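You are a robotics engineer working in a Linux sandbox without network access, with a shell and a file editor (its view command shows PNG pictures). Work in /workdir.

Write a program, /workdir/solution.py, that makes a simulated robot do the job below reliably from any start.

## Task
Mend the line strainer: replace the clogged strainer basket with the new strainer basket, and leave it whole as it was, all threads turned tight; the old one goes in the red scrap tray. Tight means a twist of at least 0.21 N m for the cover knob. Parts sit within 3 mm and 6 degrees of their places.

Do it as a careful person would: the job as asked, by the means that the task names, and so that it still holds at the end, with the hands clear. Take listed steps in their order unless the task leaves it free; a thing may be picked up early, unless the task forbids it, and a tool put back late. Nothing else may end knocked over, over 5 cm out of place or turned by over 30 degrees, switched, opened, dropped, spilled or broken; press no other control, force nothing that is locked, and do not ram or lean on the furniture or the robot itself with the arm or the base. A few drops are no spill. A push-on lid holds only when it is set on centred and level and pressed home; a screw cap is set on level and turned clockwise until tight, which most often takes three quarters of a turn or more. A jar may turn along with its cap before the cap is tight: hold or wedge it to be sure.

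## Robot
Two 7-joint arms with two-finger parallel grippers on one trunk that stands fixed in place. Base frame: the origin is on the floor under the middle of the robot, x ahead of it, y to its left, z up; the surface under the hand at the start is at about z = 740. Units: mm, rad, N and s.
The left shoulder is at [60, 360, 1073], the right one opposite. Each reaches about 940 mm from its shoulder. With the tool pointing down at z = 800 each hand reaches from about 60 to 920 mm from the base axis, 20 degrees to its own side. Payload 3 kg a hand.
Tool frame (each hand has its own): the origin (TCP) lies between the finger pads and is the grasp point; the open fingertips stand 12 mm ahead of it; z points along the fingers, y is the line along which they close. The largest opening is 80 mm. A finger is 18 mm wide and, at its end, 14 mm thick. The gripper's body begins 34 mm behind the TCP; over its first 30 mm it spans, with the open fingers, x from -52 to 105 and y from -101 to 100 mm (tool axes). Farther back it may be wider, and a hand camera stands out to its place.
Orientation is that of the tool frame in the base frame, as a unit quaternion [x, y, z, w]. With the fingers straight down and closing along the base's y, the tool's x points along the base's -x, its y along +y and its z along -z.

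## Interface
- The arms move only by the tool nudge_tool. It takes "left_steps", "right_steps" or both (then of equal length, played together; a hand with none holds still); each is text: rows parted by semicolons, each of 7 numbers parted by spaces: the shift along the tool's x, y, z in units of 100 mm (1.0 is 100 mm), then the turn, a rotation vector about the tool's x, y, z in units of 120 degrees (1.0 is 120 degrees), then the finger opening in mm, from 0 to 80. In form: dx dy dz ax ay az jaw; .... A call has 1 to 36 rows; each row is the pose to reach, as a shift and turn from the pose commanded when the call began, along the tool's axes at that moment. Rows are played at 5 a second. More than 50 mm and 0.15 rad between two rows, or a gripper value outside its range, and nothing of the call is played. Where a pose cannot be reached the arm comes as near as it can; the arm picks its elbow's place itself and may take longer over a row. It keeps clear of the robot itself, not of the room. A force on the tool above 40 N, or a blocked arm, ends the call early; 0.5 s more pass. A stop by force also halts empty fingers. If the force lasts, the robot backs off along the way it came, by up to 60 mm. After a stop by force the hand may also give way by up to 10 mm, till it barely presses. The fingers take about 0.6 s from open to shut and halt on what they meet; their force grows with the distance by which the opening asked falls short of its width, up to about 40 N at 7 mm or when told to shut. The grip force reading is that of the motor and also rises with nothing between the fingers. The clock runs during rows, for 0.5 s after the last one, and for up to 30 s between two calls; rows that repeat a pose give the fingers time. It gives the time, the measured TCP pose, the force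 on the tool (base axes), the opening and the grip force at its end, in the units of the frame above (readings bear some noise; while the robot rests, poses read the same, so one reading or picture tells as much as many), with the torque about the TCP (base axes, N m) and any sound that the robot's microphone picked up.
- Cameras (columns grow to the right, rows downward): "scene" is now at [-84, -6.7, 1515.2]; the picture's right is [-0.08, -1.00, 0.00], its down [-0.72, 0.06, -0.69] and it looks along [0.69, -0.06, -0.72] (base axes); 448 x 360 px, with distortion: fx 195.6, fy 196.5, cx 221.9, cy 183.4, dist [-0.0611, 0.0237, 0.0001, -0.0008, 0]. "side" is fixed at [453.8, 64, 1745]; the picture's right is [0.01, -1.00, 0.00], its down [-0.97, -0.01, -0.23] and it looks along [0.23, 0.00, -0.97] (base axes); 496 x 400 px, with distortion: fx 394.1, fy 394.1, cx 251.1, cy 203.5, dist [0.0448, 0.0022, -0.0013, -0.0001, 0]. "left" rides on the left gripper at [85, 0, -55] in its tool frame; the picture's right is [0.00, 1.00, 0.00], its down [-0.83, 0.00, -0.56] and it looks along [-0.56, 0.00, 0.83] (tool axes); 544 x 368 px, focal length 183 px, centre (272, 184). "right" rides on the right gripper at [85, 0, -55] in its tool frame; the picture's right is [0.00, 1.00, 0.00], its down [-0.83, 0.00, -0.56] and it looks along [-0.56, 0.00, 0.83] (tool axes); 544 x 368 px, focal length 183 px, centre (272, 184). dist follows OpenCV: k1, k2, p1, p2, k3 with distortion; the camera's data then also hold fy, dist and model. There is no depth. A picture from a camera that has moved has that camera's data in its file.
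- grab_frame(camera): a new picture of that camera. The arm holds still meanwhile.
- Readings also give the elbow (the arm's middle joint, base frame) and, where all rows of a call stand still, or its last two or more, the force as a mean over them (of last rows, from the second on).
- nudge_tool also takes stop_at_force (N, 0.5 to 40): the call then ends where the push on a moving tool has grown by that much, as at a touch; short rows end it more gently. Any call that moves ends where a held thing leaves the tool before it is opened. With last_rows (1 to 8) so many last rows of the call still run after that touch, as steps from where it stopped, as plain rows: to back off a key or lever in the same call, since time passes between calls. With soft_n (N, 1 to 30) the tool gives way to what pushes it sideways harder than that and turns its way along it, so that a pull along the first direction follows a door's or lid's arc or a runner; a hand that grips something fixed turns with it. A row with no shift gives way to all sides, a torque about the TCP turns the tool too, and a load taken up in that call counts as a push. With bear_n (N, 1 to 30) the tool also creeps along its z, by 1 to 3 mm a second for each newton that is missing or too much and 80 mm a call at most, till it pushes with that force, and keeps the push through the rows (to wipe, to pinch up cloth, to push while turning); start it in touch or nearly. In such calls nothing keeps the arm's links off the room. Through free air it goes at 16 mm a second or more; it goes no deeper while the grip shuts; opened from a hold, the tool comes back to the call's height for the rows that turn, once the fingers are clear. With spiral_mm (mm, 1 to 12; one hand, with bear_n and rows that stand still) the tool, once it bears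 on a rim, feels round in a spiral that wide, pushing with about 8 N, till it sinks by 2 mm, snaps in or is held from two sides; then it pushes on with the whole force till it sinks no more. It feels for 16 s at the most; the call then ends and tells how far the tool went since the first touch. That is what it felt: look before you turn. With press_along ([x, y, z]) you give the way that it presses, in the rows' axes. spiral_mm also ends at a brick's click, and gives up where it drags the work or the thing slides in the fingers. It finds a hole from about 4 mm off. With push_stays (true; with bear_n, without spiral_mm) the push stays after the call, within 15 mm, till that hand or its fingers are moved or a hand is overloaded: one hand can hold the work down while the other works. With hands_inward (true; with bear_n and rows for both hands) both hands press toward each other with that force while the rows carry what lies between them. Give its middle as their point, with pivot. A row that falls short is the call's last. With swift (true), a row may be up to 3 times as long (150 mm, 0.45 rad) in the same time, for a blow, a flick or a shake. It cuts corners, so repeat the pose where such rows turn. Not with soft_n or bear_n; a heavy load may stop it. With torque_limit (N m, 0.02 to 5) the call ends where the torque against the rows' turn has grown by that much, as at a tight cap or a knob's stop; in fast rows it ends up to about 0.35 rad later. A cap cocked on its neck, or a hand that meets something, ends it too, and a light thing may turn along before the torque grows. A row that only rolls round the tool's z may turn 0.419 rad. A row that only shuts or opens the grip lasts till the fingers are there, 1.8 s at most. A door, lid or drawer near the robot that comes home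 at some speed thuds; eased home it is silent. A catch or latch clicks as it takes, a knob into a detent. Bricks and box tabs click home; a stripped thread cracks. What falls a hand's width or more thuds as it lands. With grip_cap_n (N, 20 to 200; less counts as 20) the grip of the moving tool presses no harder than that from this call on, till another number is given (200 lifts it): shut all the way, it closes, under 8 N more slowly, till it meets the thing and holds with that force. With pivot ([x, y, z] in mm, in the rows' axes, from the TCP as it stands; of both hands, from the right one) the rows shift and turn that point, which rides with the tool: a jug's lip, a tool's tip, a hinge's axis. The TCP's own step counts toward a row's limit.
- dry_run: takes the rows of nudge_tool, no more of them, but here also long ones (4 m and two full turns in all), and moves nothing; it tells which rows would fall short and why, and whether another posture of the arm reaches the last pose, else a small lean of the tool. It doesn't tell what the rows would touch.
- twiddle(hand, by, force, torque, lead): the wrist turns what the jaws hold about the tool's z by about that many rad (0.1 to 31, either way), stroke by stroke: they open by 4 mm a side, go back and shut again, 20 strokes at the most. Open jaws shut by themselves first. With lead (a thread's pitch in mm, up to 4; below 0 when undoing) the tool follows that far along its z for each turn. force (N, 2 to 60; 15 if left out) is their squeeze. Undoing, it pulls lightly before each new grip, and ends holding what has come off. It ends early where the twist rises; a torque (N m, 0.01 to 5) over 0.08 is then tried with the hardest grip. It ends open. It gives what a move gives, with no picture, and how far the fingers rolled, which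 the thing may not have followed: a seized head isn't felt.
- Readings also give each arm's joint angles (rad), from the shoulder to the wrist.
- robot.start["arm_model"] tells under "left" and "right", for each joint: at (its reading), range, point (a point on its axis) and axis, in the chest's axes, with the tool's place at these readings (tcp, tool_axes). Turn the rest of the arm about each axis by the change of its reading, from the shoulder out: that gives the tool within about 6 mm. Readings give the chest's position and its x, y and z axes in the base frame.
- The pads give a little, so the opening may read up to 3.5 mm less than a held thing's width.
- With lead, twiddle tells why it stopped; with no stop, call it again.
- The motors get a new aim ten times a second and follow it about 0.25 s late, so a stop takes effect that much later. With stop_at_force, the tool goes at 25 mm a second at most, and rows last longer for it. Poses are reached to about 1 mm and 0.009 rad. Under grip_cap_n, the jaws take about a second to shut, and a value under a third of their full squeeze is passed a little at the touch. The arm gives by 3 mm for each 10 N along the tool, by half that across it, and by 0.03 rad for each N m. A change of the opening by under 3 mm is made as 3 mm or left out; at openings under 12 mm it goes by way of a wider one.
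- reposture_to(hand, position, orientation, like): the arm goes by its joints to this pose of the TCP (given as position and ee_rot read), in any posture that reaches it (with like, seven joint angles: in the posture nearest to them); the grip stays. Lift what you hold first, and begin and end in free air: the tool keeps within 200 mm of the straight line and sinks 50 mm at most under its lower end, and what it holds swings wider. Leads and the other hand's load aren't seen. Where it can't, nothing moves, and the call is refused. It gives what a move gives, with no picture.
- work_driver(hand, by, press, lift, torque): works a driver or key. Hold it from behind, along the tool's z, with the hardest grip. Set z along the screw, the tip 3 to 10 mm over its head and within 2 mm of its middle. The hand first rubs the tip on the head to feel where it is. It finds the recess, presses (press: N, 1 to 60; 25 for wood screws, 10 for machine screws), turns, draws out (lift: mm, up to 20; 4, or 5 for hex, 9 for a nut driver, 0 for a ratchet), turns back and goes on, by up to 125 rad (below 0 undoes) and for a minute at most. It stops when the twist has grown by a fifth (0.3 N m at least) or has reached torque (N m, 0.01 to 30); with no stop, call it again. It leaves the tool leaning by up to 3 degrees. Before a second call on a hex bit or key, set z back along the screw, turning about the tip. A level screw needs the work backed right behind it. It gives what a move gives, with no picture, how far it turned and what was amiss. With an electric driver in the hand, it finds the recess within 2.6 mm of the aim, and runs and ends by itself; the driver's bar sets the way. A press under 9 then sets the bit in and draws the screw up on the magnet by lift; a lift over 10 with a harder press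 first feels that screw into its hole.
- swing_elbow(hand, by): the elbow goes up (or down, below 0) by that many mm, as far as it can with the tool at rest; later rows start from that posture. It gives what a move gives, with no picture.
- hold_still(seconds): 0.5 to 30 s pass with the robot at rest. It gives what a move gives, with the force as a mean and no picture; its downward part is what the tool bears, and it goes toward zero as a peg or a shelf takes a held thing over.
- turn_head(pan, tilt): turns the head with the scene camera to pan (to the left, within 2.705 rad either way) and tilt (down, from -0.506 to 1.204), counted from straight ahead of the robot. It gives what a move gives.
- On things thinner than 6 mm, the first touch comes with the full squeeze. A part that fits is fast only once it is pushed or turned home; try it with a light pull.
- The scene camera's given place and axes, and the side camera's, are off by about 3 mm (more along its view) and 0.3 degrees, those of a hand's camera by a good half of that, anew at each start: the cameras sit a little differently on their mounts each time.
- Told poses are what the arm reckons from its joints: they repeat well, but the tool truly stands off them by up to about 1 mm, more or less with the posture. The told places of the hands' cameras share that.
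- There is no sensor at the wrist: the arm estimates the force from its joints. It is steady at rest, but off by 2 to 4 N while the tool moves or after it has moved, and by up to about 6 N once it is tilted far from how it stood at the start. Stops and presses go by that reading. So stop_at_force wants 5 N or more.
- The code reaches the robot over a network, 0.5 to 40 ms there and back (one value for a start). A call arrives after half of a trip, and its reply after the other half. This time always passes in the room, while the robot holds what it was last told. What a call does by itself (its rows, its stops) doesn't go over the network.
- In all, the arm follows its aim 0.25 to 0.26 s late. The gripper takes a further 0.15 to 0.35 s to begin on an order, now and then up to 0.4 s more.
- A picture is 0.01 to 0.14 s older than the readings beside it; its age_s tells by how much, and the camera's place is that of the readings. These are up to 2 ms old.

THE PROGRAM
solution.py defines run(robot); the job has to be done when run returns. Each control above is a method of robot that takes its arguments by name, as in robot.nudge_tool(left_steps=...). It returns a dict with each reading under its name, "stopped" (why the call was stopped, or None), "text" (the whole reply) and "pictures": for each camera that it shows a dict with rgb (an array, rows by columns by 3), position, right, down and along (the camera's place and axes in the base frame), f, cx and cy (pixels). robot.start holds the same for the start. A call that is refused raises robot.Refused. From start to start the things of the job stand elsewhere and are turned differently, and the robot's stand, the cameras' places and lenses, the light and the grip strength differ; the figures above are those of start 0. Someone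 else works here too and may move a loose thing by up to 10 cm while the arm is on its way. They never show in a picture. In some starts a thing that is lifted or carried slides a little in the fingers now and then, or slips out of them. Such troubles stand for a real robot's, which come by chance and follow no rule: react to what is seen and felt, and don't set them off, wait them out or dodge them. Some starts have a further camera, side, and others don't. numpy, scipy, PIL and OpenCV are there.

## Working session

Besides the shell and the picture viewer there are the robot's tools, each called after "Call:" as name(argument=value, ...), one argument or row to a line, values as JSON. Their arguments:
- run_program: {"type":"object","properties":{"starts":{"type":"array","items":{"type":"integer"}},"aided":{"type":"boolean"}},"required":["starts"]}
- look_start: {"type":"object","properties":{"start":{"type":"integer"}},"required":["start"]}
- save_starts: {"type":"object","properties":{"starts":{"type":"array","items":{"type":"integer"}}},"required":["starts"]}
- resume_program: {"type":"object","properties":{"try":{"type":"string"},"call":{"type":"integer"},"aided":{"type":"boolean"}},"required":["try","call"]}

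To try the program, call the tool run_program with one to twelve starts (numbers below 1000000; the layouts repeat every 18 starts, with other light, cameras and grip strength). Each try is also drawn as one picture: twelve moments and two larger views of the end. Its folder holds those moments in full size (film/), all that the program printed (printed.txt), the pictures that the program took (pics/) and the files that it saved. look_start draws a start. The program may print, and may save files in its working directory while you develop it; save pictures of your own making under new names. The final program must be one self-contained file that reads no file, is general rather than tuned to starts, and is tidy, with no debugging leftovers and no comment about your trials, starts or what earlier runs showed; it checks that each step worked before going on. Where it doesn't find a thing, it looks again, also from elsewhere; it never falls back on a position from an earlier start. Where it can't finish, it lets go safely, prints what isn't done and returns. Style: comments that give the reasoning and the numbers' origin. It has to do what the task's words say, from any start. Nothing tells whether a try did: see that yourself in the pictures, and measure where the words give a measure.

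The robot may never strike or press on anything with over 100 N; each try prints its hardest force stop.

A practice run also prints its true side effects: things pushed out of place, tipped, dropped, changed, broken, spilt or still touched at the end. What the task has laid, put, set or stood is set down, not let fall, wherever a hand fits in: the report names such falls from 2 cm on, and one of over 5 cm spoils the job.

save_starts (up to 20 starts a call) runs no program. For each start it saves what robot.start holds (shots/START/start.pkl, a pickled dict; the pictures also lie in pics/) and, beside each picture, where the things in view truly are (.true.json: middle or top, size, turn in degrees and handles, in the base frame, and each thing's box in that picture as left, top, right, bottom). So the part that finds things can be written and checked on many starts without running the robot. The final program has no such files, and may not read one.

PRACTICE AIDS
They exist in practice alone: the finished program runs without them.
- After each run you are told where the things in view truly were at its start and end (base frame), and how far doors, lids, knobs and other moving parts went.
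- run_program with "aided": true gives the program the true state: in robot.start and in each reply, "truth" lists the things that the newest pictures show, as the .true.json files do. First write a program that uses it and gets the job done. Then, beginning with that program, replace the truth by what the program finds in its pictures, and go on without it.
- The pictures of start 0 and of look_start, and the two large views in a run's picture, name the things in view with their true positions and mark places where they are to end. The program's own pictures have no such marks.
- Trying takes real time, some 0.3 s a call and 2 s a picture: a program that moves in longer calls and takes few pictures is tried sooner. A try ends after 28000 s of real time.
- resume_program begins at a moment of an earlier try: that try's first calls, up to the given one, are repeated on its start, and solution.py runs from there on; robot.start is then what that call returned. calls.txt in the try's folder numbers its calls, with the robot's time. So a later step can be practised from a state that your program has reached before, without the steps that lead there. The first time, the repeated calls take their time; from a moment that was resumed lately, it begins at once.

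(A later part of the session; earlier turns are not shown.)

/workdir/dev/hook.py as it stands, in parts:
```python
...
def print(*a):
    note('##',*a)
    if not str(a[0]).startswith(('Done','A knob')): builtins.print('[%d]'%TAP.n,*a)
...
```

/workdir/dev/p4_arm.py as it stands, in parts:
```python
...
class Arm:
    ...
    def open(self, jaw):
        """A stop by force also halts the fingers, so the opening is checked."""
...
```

```bash
cd /workdir && cut -c1-170 runs/017_start11/out.txt | sed -n '71,100p'; grep -E "twist|##|False|let go" runs/017_start3/out.txt | cut -c1-150; python3 - <<'E'
import re
L=[l for l in open('/workdir/runs/017_start3/log.txt') if l[0].isdigit()]
i=[k for k,l in enumerate(L) if 'torq' in l]
for l in L[i[4]:i[4]+1]+L[i[6]:i[7]+12]: print(l[:175].rstrip())
E
```

```text
[252 t537]   settle housing pic 41 1 True s0.70 f92 [719.3  49.2 740.4] y89.4 t0.0 err [-0.7 -0.8  0.2] truetilt 0
[252 t537]   settle cover pic 41 1 False s0.51 f189 [718.3  49.9 836.4] y89.7 t0.0 err [-1.7 -0.1  0.4] truetilt 0
[256 t544]   search cover pic 43 s0.73 f370 [719.2  49.7 836.1] y88.6 t0.0 err [-0.8 -0.3  0. ] truetilt 0 12s
[260 t568]   settle cover pic 45 2 True s0.73 f484 [719.3  49.6 834.9] y89.0 t0.0 err [-0.7 -0.4 -1.1] truetilt 0
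[260 t568]  route cover left lean 0->0 roll -0.1->-0.1 h 26.0 to [719.3  49.2 836.4] y89.4 t0.0 0.3s
[262 t575]   settle cover pic 46 1 True s0.71 f239 [719.2  49.5 834.9] y89.2 t0.0 err [-0.8 -0.5 -1.1] truetilt 0
[269 t585]   grip cover pic 47 d [ 0.   0.1 -0.5] rot [ 0.1 -0.1  0. ] err [-1.1 -0.2 -1.3] truetilt 0
[269 t585]   settle housing pic 47 1 True s0.81 f220 [718.8  50.1 740.4] y89.4 t0.0 err [-1.2  0.1  0.2] truetilt 0
[272 t592]   let go cover off [-0. -0. -2.] F [-2.2  1.1 -4.9]
[275 t594]   settle housing pic 48 1 True s0.89 f104 [719.   49.7 740.4] y89.5 t0.0 err [-1.  -0.3  0.2] truetilt 0
[275 t594]   settle cover pic 48 1 True s0.64 f234 [717.9  50.9 836.4] y89.5 t0.0 err [-2.1  0.9  0.4] truetilt 0
[275 t594] ## Done: put the cover back
[275 t594]  route knob left lean 0->0 roll 0.1->-0.0 h 15.0 to [718.5  -8.2 849.4] y74.5 t0.0 0.8s
[278 t599]   settle knob pic 49 1 True s1.00 f59 [600.8 -29.  740. ] y74.3 t0.0 err [-1.2  1.  -0.3] truetilt 0
[285 t611]   grip knob pic 50 d [ 0.1  0.  -1. ] rot [-0.  -0.1 -0. ] err [-0.2  0.5 -1.9] truetilt 0
[285 t611]   settle housing pic 50 1 True s0.71 f109 [719.5  48.7 740.4] y89.5 t0.0 err [-0.5 -1.3  0.2] truetilt 0
[288 t616]   let go knob off [ 0.2  1.  -1.6] F [-2.1  1.9 -1.5]
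[291 t618]   settle housing pic 51 1 True s0.72 f93 [719.6  48.5 740.4] y89.5 t0.0 err [-0.4 -1.5  0.2] truetilt 0
[291 t618]   settle knob pic 51 1 True s0.70 f51 [717.8  -7.9 849.4] y74.5 t0.0 err [-2.2  0.1  0.1] truetilt 0
[295 t626]   settle housing pic 53 2 True s0.84 f216 [719.5  49.1 739.2] y89.5 t0.0 err [-0.5 -0.9 -1. ] truetilt 0
[295 t626]   settle knob pic 53 2 True s0.87 f125 [719.   -8.4 847.7] y74.5 t0.0 err [-1.  -0.4 -1.6] truetilt 0
[332 t705]   twist None h 103.3
[343 t725]   twist None h 103.0
[361 t745]   twist 0.35250000000000004 h 103.0
[366 t754]   settle housing pic 55 2 True s0.74 f196 [718.9  48.4 738.8] y89.0 t0.0 err [-0.1 -0.6 -1.5] truetilt 0
[366 t754]   settle knob pic 55 2 True s0.79 f114 [718.2  -9.2 841.8] y89.0 t0.0 err [-0.8 -0.2 -1.5] truetilt 0
[366 t754] ## A knob is tight at 0.35 N m.
[366 t754] ## Done: screw the second knob tight
[366 t754]  route knob left lean 0->0 roll -0.5->0.1 h 15.0 to [719.9 106.3 847.8] y74.0 t0.0 0.4s
[368 t760]   settle knob pic 56 1 False s0.79 f114 [718.2  -9.2 841.8] y89.0 t0.0 err [-0.8 -0.2 -1.5] truetilt 0
[63 t156]   let go knob off [ 0.7 -0.6 -0.1] F [ 0.7  1.  -0.2]
[66 t159] ## Done: take off the first knob
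[138 t290]   let go knob off [0.3 0.  0.1] F [-2.5  0.   2.6]
[141 t292] ## Done: take off the second knob
[153 t312]   let go cover off [0.8 0.1 0.2] F [-2.1 -0.2 -1.5]
[156 t315] ## Done: take off the cover
[170 t340]   let go clogged basket off [ 0.2 -0.4  2.2] F [ 1.3 -0.3  0.9]
[173 t342] ## Done: put the clogged basket in the scrap tray
[189 t373]   let go new basket off [ 0.1 -1.  -1.8] F [-1.6 -1.4 -1.3]
[192 t375] ## Done: put the new basket in the housing
[205 t398]   let go cover off [ 0.1 -0.8 -2.2] F [-2.3 -0.3 -0.9]
[208 t400] ## Done: put the cover back
[226 t426]   let go knob off [ 0.1  0.4 -1.6] F [-1.4  0.9  0.2]
[272 t518]   twist None h 103.8
[282 t538]   twist None h 103.0
[299 t558]   twist 0.385 h 103.0
[304 t567] ## A knob is tight at 0.39 N m.
[304 t567] ## Done: screw the second knob tight
[322 t594]   let go knob off [ 0.4  0.1 -0.3] F [-0.7 -1.7  0.8]
[359 t671]   twist None h 104.6
[369 t692]   twist None h 103.8
[381 t715]   twist None h 103.0
[390 t728]   twist 0.3775 h 103.0
[395 t737] ## A knob is tight at 0.38 N m.
[395 t737] ## Done: screw the first knob tight
[398 t746] ## Done: see that the clogged basket is still in the tray
260 t496.1 l r14 torq=0.3 p[719.1, -8.7, 858.6] F[-3.1, 0.8, -0.7] T[-0.13, 0.18, 0.13] w31.0 q[0.65, 1.21, -0.62, 1.1, -3.23]
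277 t533.2 l r32 torq=0.3 p[718.9, -8.6, 857.0] F[-1.9, -3.8, -1.4] T[-0.03, -0.01, 0.02] w31.0 q[0.61, 1.22, -0.58, 1.08, -2.94]
278 t534.1 l r2  p[718.9, -8.6, 857.0] F[-6.0, -1.1, -1.9] T[-0.02, -0.29, 0.03] w31.0 q[0.61, 1.22, -0.58, 1.08, -2.98]
279 t535.0 l r2  p[718.9, -8.6, 857.0] F[-4.8, 0.3, -1.3] T[-0.15, -0.02, -0.02] w31.0 q[0.62, 1.22, -0.59, 1.08, -3.02]
280 t536.1 l r2  p[718.9, -8.6, 857.0] F[-4.3, -0.3, -0.6] T[-0.16, -0.09, 0.08] w31.0 q[0.62, 1.21, -0.59, 1.09, -3.05]
281 t537.0 l r2  p[719.0, -8.6, 857.0] F[-6.2, 0.7, -1.0] T[-0.08, -0.34, 0.03] w31.0 q[0.63, 1.21, -0.6, 1.09, -3.09]
282 t537.9 l r2  p[719.0, -8.6, 856.9] F[-5.8, 1.1, -0.7] T[-0.01, -0.19, 0.11] w31.0 q[0.64, 1.21, -0.6, 1.09, -3.13]
283 t540.2 l r1  p[719.0, -8.6, 856.9] F[-1.1, 0.6, -0.5] T[-0.11, -0.16, 0.08] w39.1 q[0.64, 1.21, -0.6, 1.09, -3.13]
284 t543.7 l r15  p[719.6, -8.1, 857.6] F[-1.8, 0.7, -0.7] T[-0.1, -0.18, 0.12] w39.1 q[-0.24, 1.23, 0.23, 1.01, 1.81]
285 t544.8 l r3  p[719.8, -8.2, 856.6] F[-1.6, 1.1, -0.2] T[-0.1, -0.22, 0.17] w39.1 q[-0.25, 1.23, 0.23, 1.01, 1.83]
286 t545.9 l r1  p[719.5, -8.3, 856.6] F[-4.8, 2.0, 1.8] T[-0.14, -0.26, 0.15] w31.3 q[-0.25, 1.23, 0.23, 1.02, 1.83]
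287 t547.1 l r33 torq=0.3 p[719.7, -8.3, 856.6] F[-3.1, 1.8, 1.1] T[-0.33, -0.56, -0.04] w31.3 q[-0.18, 1.23, 0.17, 1.01, 1.49] stopped in row 4 (left hand): the torque grew b
288 t548.0 l r2  p[719.7, -8.3, 856.6] F[-3.5, 0.2, 0.8] T[0.07, -0.03, 0.14] w31.3 q[-0.18, 1.23, 0.16, 1.01, 1.47]
289 t548.9 l r2  p[719.8, -8.2, 856.6] F[0.7, -1.0, 0.2] T[-0.04, -0.22, 0.28] w31.3 q[-0.17, 1.23, 0.15, 1.0, 1.43]
290 t549.8 l r2  p[719.8, -8.3, 856.6] F[0.2, -1.0, -0.8] T[-0.06, -0.34, 0.19] w31.3 q[-0.16, 1.23, 0.15, 1.0, 1.39]
291 t550.7 l r2  p[719.8, -8.4, 856.5] F[-2.8, -0.3, -0.6] T[0.11, -0.02, 0.2] w31.0 q[-0.16, 1.23, 0.14, 1.0, 1.36]
292 t551.6 l r2  p[719.8, -8.3, 856.5] F[1.5, -1.0, -1.8] T[0.12, 0.11, 0.09] w31.0 q[-0.15, 1.23, 0.13, 1.0, 1.32]
293 t552.5 l r2  p[719.8, -8.4, 856.5] F[-2.7, 0.1, -0.3] T[0.22, 0.05, 0.0] w30.7 q[-0.14, 1.23, 0.13, 1.0, 1.28]
294 t553.4 l r2  p[719.7, -8.5, 856.5] F[-3.5, 1.2, 1.0] T[-0.13, -0.49, 0.07] w30.4 q[-0.14, 1.23, 0.12, 1.0, 1.24]
295 t554.3 l r2  p[719.7, -8.5, 856.5] F[0.3, -1.5, 0.1] T[0.36, 0.07, 0.2] w30.4 q[-0.13, 1.23, 0.12, 1.0, 1.21]
296 t555.2 l r2  p[719.7, -8.6, 856.4] F[-4.1, 0.9, 2.7] T[0.08, 0.03, 0.44] w30.4 q[-0.12, 1.23, 0.11, 1.0, 1.18]
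297 t556.1 l r2  p[719.7, -8.5, 856.4] F[-0.5, -1.1, 1.6] T[0.3, 0.2, 0.35] w30.4 q[-0.12, 1.24, 0.1, 1.0, 1.14]
298 t557.0 l r2  p[719.6, -8.6, 856.4] F[0.5, -0.4, 2.9] T[0.21, 0.16, 0.3] w30.4 q[-0.11, 1.24, 0.09, 1.0, 1.1]
```

```bash
cd /workdir && ls && cat mk.sh && cat dev/p0_head.py dev/p1_shape.py dev/p2_view.py
```

```text
__pycache__
dev
dev_old
lg.sh
mk.sh
mont.py
pics
pk.py
runs
shots
solution.py
start0
up.py
v
vk.py
#!/bin/bash
cd /workdir; cat dev/p0_head.py dev/p1_shape.py dev/p2_view.py dev/p3_parts.py dev/p4_arm.py dev/p5_job.py > solution.py
for h in "$@"; do cat dev/$h.py >> solution.py; done
python3 -m pyflakes solution.py 2>/dev/null; python3 -m py_compile solution.py; wc -l solution.py
import collections
import functools
import math

import cv2
import numpy as np
from scipy.spatial import ConvexHull, cKDTree
from scipy.spatial.transform import Rotation

UP = np.array([0.0, 0.0, 1.0])
FLAT = np.array([1.0, 1.0, 0.0])
TABLE = 740.0   # height of the work surface, from the robot's data


class Trouble(Exception):
    """A step did not work."""


def turn(vector):
    """Rotation matrix of a rotation vector."""
    return cv2.Rodrigues(np.array(vector, float))[0]


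def wrap(angle, period=2 * math.pi):
    return (angle + period / 2) % period - period / 2


def length(vector):
    return float(np.linalg.norm(vector))


def unit(vector):
    return vector / (np.linalg.norm(vector, axis=-1, keepdims=True) + 1e-9)


class Pose:
    """A place (mm) and the axes that go with it, as the columns of R."""

    def __init__(self, p, R=None):
        self.p = np.array(p, float)
        self.R = np.eye(3) if R is None else np.array(R, float)

    def __call__(self, points):
        return np.asarray(points, float) @ self.R.T + self.p

    def local(self, points):
        return (np.asarray(points, float) - self.p) @ self.R

    def __matmul__(self, other):
        return Pose(self(other.p), self.R @ other.R)

    def inverse(self):
        return Pose(-self.p @ self.R, self.R.T)

    def moved(self, shift):
        return Pose(self.p + shift, self.R)

    def spun(self, angle):
        """Turned about its own z."""
        return Pose(self.p, self.R @ turn(UP * angle))

    @property
    def yaw(self):
        return math.atan2(self.R[1, 0], self.R[0, 0])

    @property
    def tilt(self):
        return math.acos(np.clip(self.R[2, 2], -1, 1))


def standing(p, yaw=0.0):
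    return Pose(p, turn(UP * yaw))


# ---------------------------------------------------------------------------
# Shapes: what things look like and where they stand in the way
# ---------------------------------------------------------------------------

# How an edge shows: weights on the change of (R, G, B) from inside to outside.
# Bare steel mirrors its surroundings, so its edges may go either way (EITHER).
DARK, LIGHT, BLUE, RED, EITHER = range(5)
EDGE_WEIGHTS = np.array([[1, 1, 1], [-1, -1, -1], [2, 0, -2], [-2, 2, 0], [1, 1, 1]], np.float32) / 3


def ring(radius, z, x=0.0, y=0.0, n=32):
    a = np.arange(n) * 2 * math.pi / n
    return np.column_stack([x + radius * np.cos(a), y + radius * np.sin(a), np.full(n, z)])


def lathe(*profile, **where):
    """Corners of a round body given by (radius, z) pairs."""
    return np.vstack([ring(r, z, **where) for r, z in profile])


def box(xs, ys, zs):
    """Every combination of these coordinates: a box's corners, or a grid."""
    return np.stack(np.meshgrid(xs, ys, zs, indexing="ij"), -1).reshape(-1, 3).astype(float)


class Shape:
    """Convex solids, whose outlines show as edges and which hide what lies behind
    them, and closed marks (rims, holes) on them. Each comes as (points, edge
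    kind, pixels between samples); a solid of kind None only hides."""

    def __init__(self, solids, marks=()):
        self.solids, self.marks = list(solids), list(marks)
        self.points = np.vstack([s[0] for s in self.solids])
        self.faces = [np.unique(ConvexHull(s[0]).equations.round(4), axis=0) for s in self.solids]
        self.low, self.high = self.points.min(0), self.points.max(0)
        self.middle, self.size = (self.low + self.high) / 2, (self.high - self.low).max()

    def free_share(self, eye, points, margin):
        """How much of the way from the eye to each point (shape's frame) is free
        of the solids, grown by margin: 1 where the point is in sight."""
        free = np.ones(len(points))
        for faces in self.faces:
            room = margin - faces[:, 3] - faces[:, :3] @ eye
            rate = (points - eye) @ faces[:, :3].T
            at = room / np.where(abs(rate) < 1e-9, 1e-9, rate)
            enter = np.where(rate < 0, at, 0).max(1)
            leave = np.where(rate >= 0, at, 1).min(1)
            free = np.where(enter < leave, np.minimum(free, enter), free)
        return free

    def skin(self):
        """Points about 5 mm apart all over the surface."""
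        points = [self.points]
        for (corners, _, _), faces in zip(self.solids, self.faces):
            grid = box(*(np.linspace(a, b, int((b - a) / 5) + 2) for a, b in zip(corners.min(0), corners.max(0))))
            outside = (grid @ faces[:, :3].T + faces[:, 3]).max(1)
            points.append(grid[(outside < 0.1) & (outside > -3)])
        return np.vstack(points)

    def edges(self, pose, view, screened=True):
        """Samples of the edges that face the camera (and, if `screened`, that nothing
        hides): points (base frame), outward directions in the picture and edge kinds."""
        points, normals, kinds = [np.zeros((0, 3))], [np.zeros((0, 2))], [np.zeros(0, int)]
        for corners, kind, spacing in self.solids + self.marks:
            if kind is None:
                continue
            uv, depth = view.project(pose(corners))
            if depth.min() < 15:
                continue
            loop = cv2.convexHull(uv.astype(np.float32), returnPoints=False)[:, 0]
            loop = np.r_[loop, loop[0]]
            step = np.diff(uv[loop], axis=0)
            run = np.r_[0, np.cumsum(np.linalg.norm(step, axis=1))]
            count = int(np.clip(run[-1] / spacing, 4, 400))
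            at = np.interp((np.arange(count) + 0.5) * run[-1] / count, run, np.arange(len(run)))
            i, part = at.astype(int), (at % 1)[:, None]
            points.append(corners[loop[i]] * (1 - part) + corners[loop[i + 1]] * part)
            normals.append(unit(step[i] @ [[0, -1], [1, 0]]))
            kinds.append(np.full(count, kind))
        points, normals, kinds = np.vstack(points), np.vstack(normals), np.concatenate(kinds)
        seen = self.free_share(pose.local(view.eye.p), points, -0.6) == 1
        if screened:
            seen &= view.shows(pose(points), self)
        return pose(points[seen]), normals[seen], kinds[seen]


class Ground:
    """Heights of the table and of the things on it, all grown by `margin`, on a
    2 mm grid over what the arms reach. What lies under a thing counts as solid."""

    CORNER, CELL = np.array([-200.0, -1400.0]), 2.0

    def __init__(self, things, margin):
        self.z = np.full((800, 1400), TABLE + margin, np.float32)
        for shape, pose in things:
            corners = pose(shape.points)
            (i0, j0), (i1, j1) = self.cells(corners.min(0) - 2 * margin), self.cells(corners.max(0) + 2 * margin)
            feet = box(np.arange(i0, i1 + 1), np.arange(j0, j1 + 1), (0,)) * self.CELL + [*self.CORNER, TABLE]
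            far = 1e6   # looking down from this high, the lines of sight are plumb
            free = shape.free_share(pose.local(pose.p + UP * far), pose.local(feet), margin)
            patch = self.z[i0:i1 + 1, j0:j1 + 1]
            np.maximum(patch, (TABLE + (1 - free) * far).reshape(patch.shape), out=patch, casting="unsafe")

    def cells(self, points):
        index = ((points[..., :2] - self.CORNER) / self.CELL + 0.5).astype(int)
        return np.clip(index, 0, np.array(self.z.shape) - 1).T

    def height(self, points):
        return self.z[tuple(self.cells(points))]

    def lift(self, points):
        """How far these points have to rise to be clear; below 0 they have room to spare."""
        return float((self.height(points) - points[:, 2]).max())


# ---------------------------------------------------------------------------
# Pictures, and fitting shapes to them
# ---------------------------------------------------------------------------

# The hand camera in the tool frame, from the robot's data (axes: right, down, along).
MOUNT = Pose([85, 0, -54.5], [[0, -0.8269, -0.5623], [1, 0, 0], [0, -0.5623, 0.8269]])
CONTRAST = 0.06   # least step of an edge, as a share of the brightness; grain gives about 0.02


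def finger_outlines(jaw):
    """The two fingers as convex corner sets in the tool frame: pad, then shank."""
    outlines = []
    for side in (1, -1):
        pad = box((-9, 9), (jaw / 2, jaw / 2 + 14.5), (-6, 11))
        shank = np.vstack([box((-9, 9), (jaw / 2 + 7, jaw / 2 + 16), (-5,)),
                           box((-11, 11), (jaw / 2 + 11, jaw / 2 + 32), (-24,)),
                           box((-11, 11), (jaw / 2 + 9, jaw / 2 + 34), (-36,))])
        outlines += [pad * [1, side, 1], shank * [1, side, 1]]
    return outlines


class View:
    """A hand camera's picture. `mount` is where that camera really sits in the
    tool frame; `things` are the parts that may hide others."""

    def __init__(self, picture, tcp, jaw, mount, things=()):
        # The place is the arm's own reading, by which it is also steered; the axes
        # come with the picture, which gives them to more digits.
        u, _, vt = np.linalg.svd(np.column_stack([picture[k] for k in ("right", "down", "along")]))
        self.tool = Pose(tcp, u @ vt @ MOUNT.R.T)
        self.rgb = np.asarray(picture["rgb"], np.float32)
        self.f = picture["f"]
        self.centre = np.array([picture["cx"], picture["cy"]]) - 0.5   # array indices count from pixel middles
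        self.jaw, self.things = jaw, things
        self.held = {part: part.pose for part in things if isinstance(part.base, Arm)}
        self.smooth = cv2.GaussianBlur(self.rgb, (0, 0), 0.6)
        self.level = cv2.GaussianBlur(self.rgb.mean(2), (0, 0), 3) + 12
        self._slopes, self._edgy = {}, None
        self.set_mount(mount)

    def set_mount(self, mount):
        self.eye = self.tool @ mount
        # Pixels where the fingers or the gripper's body stand before the scene.
        self.own = np.zeros(self.rgb.shape[:2], np.uint8)
        for corners in finger_outlines(self.jaw):
            self.paint(self.own, self.tool(corners))
        self.own[int(self.project(self.tool([[20, 0, -36]]))[0][0, 1]):] = 1
        self.own = cv2.dilate(self.own, np.ones((5, 5), np.uint8))
        self.own[:4] = self.own[:, :4] = self.own[:, -4:] = 1

    def project(self, points):
        q = self.eye.local(points)
        return self.f * q[..., :2] / np.maximum(q[..., 2:], 1) + self.centre, q[..., 2]

    def paint(self, mask, corners):
        uv, depth = self.project(corners)
        if depth.min() > 5:
            cv2.fillConvexPoly(mask, cv2.convexHull(uv.round().astype(np.int32)), 1)

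    def on_level(self, uv, z):
        """Where the rays through these pixels meet the height z."""
        uv = np.atleast_2d(uv)
        rays = np.column_stack([(uv - self.centre) / self.f, np.ones(len(uv))]) @ self.eye.R.T
        return self.eye.p + rays * ((z - self.eye.p[2]) / np.minimum(rays[:, 2], -1e-3))[:, None]

    def pixels(self, uv):
        """Nearest (rows, columns), kept inside the picture."""
        h, w = self.own.shape
        return (np.clip(uv[..., 1] + 0.5, 0, h - 1).astype(int),
                np.clip(uv[..., 0] + 0.5, 0, w - 1).astype(int))

    def shows(self, points, of=None):
        """Which points are in plain sight; the shape that they are `of` doesn't hide them."""
        seen = self.own[self.pixels(self.project(points)[0])] == 0
        for part in self.things:
            pose = self.held.get(part) or part.pose
            if pose is not None and part.shape is not of:
                seen &= part.shape.free_share(pose.local(self.eye.p), pose.local(points), 0.3) == 1
        return seen

    def find_edges(self, uv, normals, kinds, reach):
        """Look along each normal, `reach` pixels either way, for the best edge of
        its kind. Gives its distance (to a fraction of a pixel) and contrast."""
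        s = np.arange(-reach - 1.75, reach + 1.76, 0.25)
        line = uv[:, None] + normals[:, None] * s[:, None]
        aside = (normals @ [[0, 0.8], [-0.8, 0]])[:, None]
        colour = sum(cv2.remap(self.smooth, (line + k * aside).astype(np.float32), None, cv2.INTER_LINEAR,
                               borderMode=cv2.BORDER_REPLICATE) for k in (-1, 0, 1)) / 3
        value = np.einsum("nsc,nc->ns", colour, EDGE_WEIGHTS[kinds])
        step, s = value[:, 8:] - value[:, :-8], s[4:-4]
        step = np.where((kinds == EITHER)[:, None], abs(step), step) / self.level[self.pixels(uv)][:, None]
        # Among edges that are all clear the nearer one wins, not the stronger one.
        peak = (step[:, 3:-3] >= step[:, 2:-4]) & (step[:, 3:-3] >= step[:, 4:-2])
        merit = np.sqrt(np.maximum(step[:, 3:-3], 0)) * peak * np.exp(-0.5 * (s[3:-3] / (0.8 * reach)) ** 2)
        i, rows = merit.argmax(1) + 3, np.arange(len(uv))
        top = np.maximum(step[rows[:, None], i[:, None] + np.arange(-3, 4)] - 0.6 * step[rows, i][:, None], 1e-9)
        return s[i] + 0.25 * top @ np.arange(-3, 4) / top.sum(1), step[rows, i] * (merit.max(1) > 0)

    def slopes(self, blur):
        """Change of colour to the right and downward, for each edge kind, at this
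        blur (pixels); a clear edge gives 1. Where the hand is, it is 0."""
        if blur not in self._slopes:
            soft = cv2.GaussianBlur(self.rgb, (0, 0), blur) @ EDGE_WEIGHTS.T
            scale = (self.own == 0) * (blur + 0.5) / (8 * 0.8 * CONTRAST * self.level)
            self._slopes[blur] = [cv2.Sobel(soft, -1, *d) * scale[..., None] for d in ((1, 0), (0, 1))]
        return self._slopes[blur]

    def support(self, points, normals, kinds, blur):
        """How well edges of these kinds and directions lie near these points, 0 to 1."""
        at = self.pixels(self.project(points)[0]) + (kinds,)
        gx, gy = (g[at] for g in self.slopes(blur))
        across = gx * normals[:, 0] + gy * normals[:, 1]
        along = gx * normals[:, 1] - gy * normals[:, 0]
        return np.clip(np.where(kinds == EITHER, abs(across), across) - 2 * abs(along), 0, 1)

    def clutter(self, corners):
        """How many pixels of clear edges lie within the outline of these corners."""
        inside = np.zeros_like(self.own)
        self.paint(inside, corners)
        if self._edgy is None:
            self._edgy = (np.hypot(*self.slopes(1)).max(2) > 1.5).astype(np.uint8)
        return cv2.countNonZero(inside & self._edgy)


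def pad_edges(jaw):
    """Points on the borders of the dark finger pads, directions along those
    borders, and a point inside the pad, in the tool frame. The sizes are measured
    from hand-camera pictures; y counts outward from the pad's face."""
    borders = [((8.5, 2.5, 10.1), (8.5, 7.7, 10.1)), ((8.5, 9.24, 8.6), (8.5, 9.4, -3.6)),
               ((5.5, 8.11, -5.07), (-6.5, 8.11, -5.07)), ((-8.5, 2, -5.07), (-8.5, 6.6, -5.07))]
    points, along, inside = [], [], []
    for side in (1, -1):
        for ends in borders:
            a, b = (np.add(ends, [0, jaw / 2, 0])) * [1, side, 1]
            points.append(np.linspace(a, b, 8))
            along.append(np.tile(b - a, (8, 1)))
            inside.append(np.tile([0, side * (jaw / 2 + 4), 0], (8, 1)))
    return np.vstack(points), np.vstack(along), np.vstack(inside)


def edge_rows(view, points, normals, motions):
    """Pixels that each point moves along its normal, for each of the motions."""
    uv = view.project(points)[0]
    return np.column_stack([((view.project(points + 1e-3 * m)[0] - uv) * normals).sum(1) / 1e-3 for m in motions])


def robust_step(rows, offsets, weights, scale, prior, pull):
    """Least squares that ignores stray edges (Cauchy weights), with a prior."""
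    step = np.zeros(rows.shape[1])
    for widen in (4, 2, 1, 1):
        w = weights / (1 + ((offsets - rows @ step) / (scale * widen)) ** 2) ** 2
        step = np.linalg.solve(rows.T @ (rows * w[:, None]) + np.diag(prior), rows.T @ (w * offsets) + prior * pull)
    return step


def calibrate(views):
    """Where the camera really sits on its hand, from the finger pads in its pictures.
    The pads lie at the grasp point, so the error vanishes just where it matters.
    Gives the mount and the share of the pads' edges that agree with it."""
    spread = np.array([1, 1, 1.8, 0.003, 0.003, 0.003])   # how far the mounts are said to be off (mm, rad)
    total, mount, agree = np.zeros(6), MOUNT, 0.0
    for reach in (8, 6, 4, 2.5, 2, 2):
        rows, offsets, weights = [], [], []
        for view in views:
            view.eye = view.tool @ mount
            points, along, inside = pad_edges(view.jaw)
            uv, ahead, within = (view.project(view.tool(p))[0] for p in (points, points + 1e-3 * along, inside))
            normals = unit((ahead - uv) @ [[0, -1], [1, 0]])
            normals *= np.sign(((uv - within) * normals).sum(1))[:, None]
            offset, contrast = view.find_edges(uv, normals, np.full(len(uv), DARK), reach)
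            points, axes = view.tool(points), view.eye.R.T
            motions = [-a for a in axes] + [-np.cross(a, points - view.eye.p) for a in axes]
            rows.append(edge_rows(view, points, normals, motions))
            offsets.append(offset)
            weights.append(contrast > 4 * CONTRAST)
        rows, offsets, weights = np.vstack(rows), np.concatenate(offsets), np.concatenate(weights)
        total += robust_step(rows, offsets, weights / 0.3 ** 2, reach / 4, 1 / spread ** 2, -total)
        mount = MOUNT @ Pose(total[:3], turn(total[3:]))
        agree = np.mean(weights & (abs(offsets) < 0.6))
    return mount, agree


class Match:
    """A pose, how many of the shape's edge samples were found there, and what share
    that is of those in sight. `merit` ranks rivals: a missing edge counts against."""

    def __init__(self, pose, found=0, sought=0):
        self.pose, self.found, self.share = pose, found, found / max(sought, 1)
        self.merit = found - 0.8 * (sought - found)


def fit(shape, pose, views, freedom, reaches=(5, 3, 2, 1.5, 1.5), frame=None):
    """Move a shape until its edges lie on those in the views. `freedom` says how far it
    may be from `pose`: three shifts (mm) along and three turns (rad) about the axes of
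    `frame` (else the base's axes, at the shape's middle), 0 where it is known."""
    free = np.flatnonzero(freedom)
    prior, total = 1 / np.array(freedom, float)[free] ** 2, np.zeros(6)
    for reach in reaches:
        about = frame or Pose(pose(shape.middle))
        rows, offsets, weights = [], [], []
        for view in views:
            points, normals, kinds = shape.edges(pose, view)
            if len(points):
                offset, contrast = view.find_edges(view.project(points)[0], normals, kinds, reach)
                motions = [about.R[:, k] if k < 3 else np.cross(about.R[:, k - 3], points - about.p) for k in free]
                rows.append(edge_rows(view, points, normals, motions))
                offsets.append(offset)
                weights.append(np.clip(contrast / CONTRAST - 0.5, 0, 2) / 2)
        if sum(map(len, offsets)) < 15:
            return Match(pose)
        rows, offsets, weights = np.vstack(rows), np.concatenate(offsets), np.concatenate(weights)
        step = np.zeros(6)
        step[free] = robust_step(rows, offsets, weights, reach / 2.5, prior, -total[free])
        total += step
        pose = about @ Pose(step[:3], turn(step[3:])) @ about.inverse() @ pose
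    found = (weights > 0.25) & (abs(offsets - rows @ step[free]) < 0.9)
    return Match(pose, found.sum(), len(found))


def merit(shape, pose, views, blur=1):
    """A quick measure of how well a pose agrees with the views, like Match.merit."""
    return sum((1.8 * view.support(*shape.edges(pose, view), blur) - 0.8).sum() for view in views)


def scan(shape, rests, view, tile, half):
    """Slide the shape, in each of its resting poses, over the square of ground that
    lies `half` mm to each side of `tile`. Gives (support, pose, blur) for each."""
    pixel = view.project(tile)[1] / view.f
    reach = half + shape.size / 2
    if pixel < 0.2 or view.clutter(tile + box((-reach, reach), (-reach, reach), (0, shape.high[2]))) < shape.size / pixel:
        return []
    # Blurred by a thirtieth of its size, a shape is still found when 5 degrees off.
    blur = int(np.clip(shape.size / pixel / 30 + 0.5, 1, 4))
    steps = np.linspace(-half, half, int(2 * half / (1.4 * blur * pixel)) + 2)
    shifts, best = box(steps, steps, (0,)), []
    for rest in rests:
        points, normals, kinds = (a[::blur] for a in shape.edges(rest.moved(tile), view, screened=False))
        if len(points) > 10:
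            support = view.support(points + shifts[:, None], normals, kinds, blur).mean(1)
            best.append((support.max(), rest.moved(tile + shifts[support.argmax()]), blur))
    return best
```

```bash
cd /workdir && cat dev/p3_parts.py dev/p4_arm.py
```

```text
# ---------------------------------------------------------------------------
# The parts (mm; measured in hand-camera pictures; z counts from each part's foot)
# ---------------------------------------------------------------------------

STUD = 57.9          # the studs stand this far either way along the housing's x
COVER_SEAT = 96.0    # where the cover lies on the housing
KNOB_SEAT = 103.0    # where a tight knob bears on the cover
BASKET_SEAT = 22.0   # where a basket stands in the housing
THREAD = 6.0         # a knob rises this far before it is free, at 1 mm a turn
TRAY_FLOOR = 4.0


def housing_shape():
    studs = [(lathe((2.8, 95), (2.8, 117.5), x=x, n=12), EITHER, 2) for x in (STUD, -STUD)]
    return Shape([(box((-74, 74), (-53.8, 53.8), (0, 11)), BLUE, 3),           # foot plate
                  (lathe((29, 11), (29, 94.5)), None, 0),                      # body
                  (box((-70.2, 70.2), (-11.2, 11.2), (86, 95)), EITHER, 3),    # bar that bears the studs
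                  (box((-78, 78), (-13, 13), (20, 80)), None, 0)] + studs,     # pipes
                 [(ring(28, COVER_SEAT), RED, 2), (ring(24.7, COVER_SEAT), BLUE, 2)])   # red seal


def cover_shape():
    plate = np.vstack([ring(r, z, x=x) for r, x in ((29.1, 0), (12.9, STUD), (12.9, -STUD)) for z in (0, 7)])
    holes = [(ring(3.35, z, x=x, n=16), DARK, 1) for x in (STUD, -STUD) for z in (0, 7)]
    return Shape([(plate, EITHER, 2), (lathe((16.7, 7), (16.7, 27)), EITHER, 2),
                  (lathe((17.3, 27), (17.3, 29.9), (12.95, 33.9)), EITHER, 2)],
                 [(ring(12.95, 33.9), EITHER, 2)] + holes)


def knob_shape():
    return Shape([(lathe((15.1, 6.1), (16.4, 7.1), (16.4, 15.7), (15.5, 17.4)), DARK, 2),
                  (lathe((8.5, 0), (8.5, 6.1)), None, 0)],
                 [(ring(8.5, 0), LIGHT, 2)])   # the brass hub's face


def basket_shape():
    return Shape([(lathe((20.2, 0), (21.1, 1.2), (21.1, 70.6), (20.2, 71.8)), EITHER, 2),
                  (lathe((7, 76.7), (7, 96.5), (4.8, 99.4)), EITHER, 2)],
                 [(ring(17.65, 71.8), DARK, 2)])


def tray_shape():
    outline = np.vstack([ring(r, z, x=x, y=y, n=12) for x in (-63, 63) for y in (-53, 53) for r, z in ((7.5, 0), (12, 29))])
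    walls = [box((66 * s, 70 * s), (-58, 58), (0, 29)) for s in (1, -1)]
    walls += [box((-68, 68), (56 * s, 60 * s), (0, 29)) for s in (1, -1)]
    floor = box((-68, 68), (-58, 58), (0, TRAY_FLOOR))
    return Shape([(corners, None, 0) for corners in walls + [floor]], [(outline, RED, 3)])


def leaflet_shape():
    """The instructions stand on the table like a tent, their light face toward the robot."""
    tent = np.vstack([box((-210, 210), (-96.5, 96.5), (0,)), box((-210, 210), (0,), (265,))])
    return Shape([(tent, None, 0)], [(tent[tent[:, 1] >= 0] + [0, 1, 0], LIGHT, 3)])


def joined(*placed):
    """One shape made of several (shape, shift) pairs."""
    return Shape(*([(corners + shift, kind, spacing) for shape, shift in placed
                    for corners, kind, spacing in getattr(shape, which)] for which in ("solids", "marks")))


class Room:
    """What a thing rides on when it stands by itself."""
    pose = Pose([0, 0, 0])


class Part:
    """A thing of the job. It rides on a `base` (the room, another part or a hand) at the
    pose `local`, which is None while it is lost. It can come to rest at these `tilts`
    (degrees about its x). It is taken at one of the heights `grips`, where it is round and
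    `width` wide, with the fingers opened to `jaw` and at most `slant` degrees off its axis."""

    def __init__(self, name, shape, is_round=False, tilts=(0,), grips=(), width=0.0, jaw=0.0, slant=100):
        self.name, self.shape, self.is_round, self.tilts = name, shape, is_round, tilts
        self.grips, self.width, self.jaw, self.slant = grips, width, jaw, slant
        self.base, self.local, self.last_seen = Room, None, None

    @property
    def pose(self):
        return None if self.local is None or self.base.pose is None else self.base.pose @ self.local

    @pose.setter
    def pose(self, pose):
        self.local = self.base.pose.inverse() @ pose

    def lose(self):
        self.base, self.local, self.last_seen = Room, None, self.pose or self.last_seen

    def rest(self, tilt, yaw):
        """The part at rest on the height 0, its middle over the origin."""
        axes = turn(UP * yaw) @ turn([math.radians(tilt), 0, 0])
        middle = axes @ self.shape.middle
        return Pose([-middle[0], -middle[1], -(self.shape.points @ axes[2]).min()], axes)

    def rests(self):
        """All ways to rest that look different, 10 degrees apart."""
        counts = {tilt: 36 if tilt % 180 else 1 if self.is_round else 18 for tilt in self.tilts}
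        return [self.rest(tilt, math.radians(10 * k)) for tilt in self.tilts for k in range(counts[tilt])]

    def refine(self, pose, views, reach):
        """Fit the part from a pose that is up to `reach` pixels off. One view can't tell
        height from distance, so the height is then kept; two also show a thing that is propped up."""
        reaches, stereo = (reach, 0.6 * reach, 3, 2, 1.5, 1.5), len(views) > 1
        yaw = 0 if self.is_round and pose.tilt < 0.05 else 0.1
        match = fit(self.shape, pose, views, (5, 5, 2 * stereo, 0, 0, yaw), reaches)
        if stereo and len(self.tilts) > 1:
            loose = fit(self.shape, pose, views, (5, 5, 5, 0.2, 0.2, 0.2), (1.5 * reach, reach) + reaches)
            if loose.pose.tilt < 0.06:
                loose = fit(self.shape, standing(loose.pose.p, loose.pose.yaw), views, (5, 5, 2, 0, 0, yaw))
            if loose.merit > match.merit + 0.1 * match.found:
                return loose
        return match

    def search(self, views, ground, centre, radius, guesses=()):
        """The best match among the guesses and all ways to rest within `radius` of `centre`."""
        shape, rests = self.shape, self.rests()
        half = max(20.0, shape.size / 4)
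        count = int(radius / half / 2 + 0.5)
        steps = np.arange(-count, count + 1) * 2 * half
        patch = box(*[np.linspace(-half, half, 8)] * 2, (0,))
        leads = []
        for tile in box(steps, steps, (0,)) + centre * FLAT:
            # A thing that is carried may have come down on top of another one.
            levels, cells = np.unique(ground.height(tile + patch).round(), return_counts=True)
            for level in levels[cells >= 8] if self.grips else [TABLE]:
                for view in views:
                    leads += sorted(scan(shape, rests, view, tile + UP * level, half), key=lambda lead: -lead[0])[:3]
        # The scan minds neither what hides a pose nor whether something else is there.
        leads.sort(key=lambda lead: -lead[0])
        leads = [(pose, blur) for _, pose, blur in leads if abs(ground.lift(pose(shape.skin))) < 12][:150]
        leads = sorted(leads, key=lambda lead: -merit(shape, lead[0], views, lead[1]))[:8]
        leads += [(pose, 2) for pose in sorted(guesses, key=lambda pose: -merit(shape, pose, views, 2))[:3]]
        matches = [self.refine(pose, views, 2 + 2 * blur) for pose, blur in leads]
        return max(matches, key=lambda match: match.merit, default=Match(None))


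# ---------------------------------------------------------------------------
# Moving an arm
# ---------------------------------------------------------------------------

DOWN = np.diag([-1.0, 1.0, -1.0])   # fingers down, camera on the side of -x
TOUCH = 6.0                         # N; the force reading is off by up to 4 N while the arm moves
WRIST = lathe((60, 0), (52, -30), (30, -52), (8, -60), n=16)   # the wrist's underside, about its middle
STILL = (np.zeros(3), np.zeros(3))


@functools.lru_cache(None)
def hand_skin(jaw):
    """The hand's surface in the tool frame. The spans are from the robot's data; the lower
    corners of the camera and of the box opposite it were measured by touch."""
    body = box((-32, 32), (-101, 101), (-34, -110))
    corners = ((-52, -45), (-32, -34), (32, -34), (95.5, -49), (105, -60))
    camera = np.vstack([box((x,), (-24, 24), (z, -110)) for x, z in corners])
    flange = lathe((50, -110), (50, -160), n=16)
    return Shape([(solid, None, 0) for solid in finger_outlines(jaw) + [body, camera, flange]]).skin


def tilt_of(pose):
    """The least rotation that takes fingers that point straight down to those of this pose."""
    axis = np.cross(-UP, pose.R[:, 2])
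    return unit(axis) * math.atan2(length(axis), -pose.R[2, 2])


def paced(states, step):
    """States along the line through these, `step` mm and 0.12 rad apart at most (a row may turn 0.15)."""
    gaps = np.diff(states, axis=0)
    swing = np.linalg.norm(gaps[:, 3:6], axis=1) + abs(gaps[:, 6])
    run = np.r_[0, np.cumsum(np.maximum(np.linalg.norm(gaps[:, :3], axis=1) / step, swing / 0.12) + 1e-9)]
    at = np.linspace(0, run[-1], int(run[-1]) + 2)
    return np.column_stack([np.interp(at, run, column) for column in np.transpose(states)])


class Arm:
    """One arm. Its roll is the hand's turn about the fingers, anticlockwise from above,
    and 0 with the camera toward the shoulder. A state is a pose as seven numbers (place,
    tilt, heading), between which the hand turns the way that its last joint allows."""

    def __init__(self, robot, readings, name):
        self.robot, self.readings, self.name = robot, readings, name
        self.side = 1 if name == "left" else -1
        model = robot.start["arm_model"][name]
        self.shoulder = np.add(readings["chest position"], model["point"][0] @ np.array(readings["chest axes"]))
        low, high = sorted(self.side * np.array(model["range"][6]))
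        self.rolls = low + 0.15, high - 0.15   # at the joint's very end the hand drifts off its place
        self.jaw = min(80.0, round(float(self.read("grip_width"))))
        self.mount, self.load = MOUNT, None

    def read(self, what):
        return np.array(self.readings[f"{self.name}_{what}"], float)

    @property
    def pose(self):
        return Pose(self.read("position"), Rotation.from_quat(self.read("ee_rot")).as_matrix())

    def bearing(self, p):
        return math.atan2(p[1] - self.shoulder[1], p[0] - self.shoulder[0])

    def at(self, p, roll=0.0):
        """The hand at p, pointing straight down."""
        return Pose(p, turn(UP * (self.bearing(p) + roll)) @ DOWN)

    def unwrap(self, roll):
        middle = sum(self.rolls) / 2
        return wrap(roll - middle) + middle

    def roll_of(self, pose):
        return self.unwrap(Pose(pose.p, turn(-tilt_of(pose)) @ pose.R @ DOWN).yaw - self.bearing(pose.p))

    def state(self, pose):
        return np.r_[pose.p, tilt_of(pose), self.roll_of(pose) + self.bearing(pose.p)]

    @staticmethod
    def pose_of(state):
        return Pose(state[:3], turn(state[3:6]) @ turn(UP * state[6]) @ DOWN)

    def wrist(self, pose):
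        """Where the wrist lies with the hand at this pose and the elbow up, and whether the
        joints allow it. From the arm's model: the wrist is 207 mm behind the TCP and 88 mm
        aside; upper arm 327, forearm 393, its axis 0.21 rad steeper than the line to the wrist."""
        along, forearm = pose.R[:, 2], unit((pose.p - self.shoulder) * FLAT)
        for _ in range(3):
            aside = unit(along * (forearm @ along) - forearm)
            wrist = pose.p - 207 * along + 88 * aside
            span, ahead = length(wrist - self.shoulder), unit((wrist - self.shoulder) * FLAT)
            bend = math.acos(min(1.0, (span ** 2 + 393 ** 2 - 327 ** 2) / (2 * 393 * span)))
            dip = math.asin((wrist - self.shoulder)[2] / span) - bend - 0.21
            forearm = ahead * math.cos(dip) + UP * math.sin(dip)
        roll = self.unwrap(math.atan2(aside @ pose.R[:, 1], aside @ pose.R[:, 0]))
        # With the hand in line with the forearm the wrist would flip over.
        bent = along @ (ahead * math.sin(dip) - UP * math.cos(dip)) > 0.15
        rolled = all(self.rolls[0] <= r <= self.rolls[1] for r in (roll, self.roll_of(pose)))
        return wrist, 250 < span < 708 and bent and rolled

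    def reaches(self, pose):
        return self.wrist(pose)[1]

    def skin(self, pose, jaw=None):
        """The surface of wrist, hand and load with the hand at this pose."""
        points = [self.wrist(pose)[0] + WRIST, pose(hand_skin(jaw or self.jaw or self.width))]
        if self.load is not None:
            points.append((pose @ self.load.local)(self.load.shape.skin))
        return np.vstack(points)

    @property
    def width(self):
        return round(float(self.read("grip_width")))

    def play(self, rows, **feel):
        """Play (shift, rotation vector) rows; gives why they were stopped, if they were."""
        text = "; ".join(" ".join(f"{v:.5f}" for v in (*shift / 100, *spin / (2 * math.pi / 3), self.jaw))
                         for shift, spin in rows)
        try:
            self.readings.update(self.robot.nudge_tool(**{f"{self.name}_steps": text}, **feel))
        except self.robot.Refused as refusal:
            raise Trouble(f"a move was refused: {refusal}")
        if self.load is not None and self.width < self.load.width - 6:
            part, self.load = self.load, None
            part.lose()
            raise Trouble(f"the {part.name} slipped out of the fingers")
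        return self.readings["stopped"]

    def follow(self, states, step, rest=2, **feel):
        """Go through these states; the arm lags by 0.25 s, so the last one is repeated."""
        poses = [self.pose_of(state) for state in paced([self.state(self.pose), *states], step)[1:]]
        poses += poses[-1:] * rest
        for first in range(0, len(poses), 36):
            back = self.pose.inverse()
            rows = [(q.p, Rotation.from_matrix(q.R).as_rotvec()) for q in (back @ q for q in poses[first:first + 36])]
            stopped = self.play(rows, **feel)
            if stopped:
                return stopped

    def go(self, goal, by=(), step=25.0, within=1.2):
        """A move through free air, made good until it ends `within` so many mm. The arm
        sticks within 0.6 mm of its aim, so much less than a millimetre can't be had."""
        for _ in range(4):
            stopped = self.follow([*by, self.state(goal)], step)
            if stopped:
                raise Trouble(f"the {self.name} arm was stopped on its way: {stopped}")
            off, by = goal.inverse() @ self.pose, ()
            miss = length(off.p) + 60 * length(Rotation.from_matrix(off.R).as_rotvec())
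            if miss < within:
                return
        if miss > max(3, within):
            raise Trouble(f"the {self.name} arm falls {miss:.0f} mm short")

    def feel(self, goal, force=TOUCH, step=4.0):
        """Move slowly; tells whether the hand met something."""
        return self.follow([self.state(goal)], step, rest=1, stop_at_force=force) is not None

    def spin(self, angle, step=0.4, rest=0, **feel):
        """Roll about the fingers, anticlockwise from above; gives why it stopped, if it did."""
        count = int(abs(angle) / step) + 1
        rows = [(np.zeros(3), -UP * angle * i / count) for i in range(1, count + 1)]
        return self.play(rows + rows[-1:] * rest, **feel)

    def open(self, jaw):
        """A stop by force also halts the fingers, so the opening is checked."""
        self.jaw, self.load = jaw, None
        for _ in range(3):
            if abs(self.width - jaw) <= 1.5:
                return
            self.play([STILL])
        if self.width < jaw - 3:
            raise Trouble(f"the {self.name} hand doesn't open")

    def grip(self, part):
        self.jaw = 0
        for _ in range(2):
            self.play([STILL])
            if abs(self.width - part.width) <= 3.5:
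                return
        raise Trouble(f"the fingers missed the {part.name}")
```

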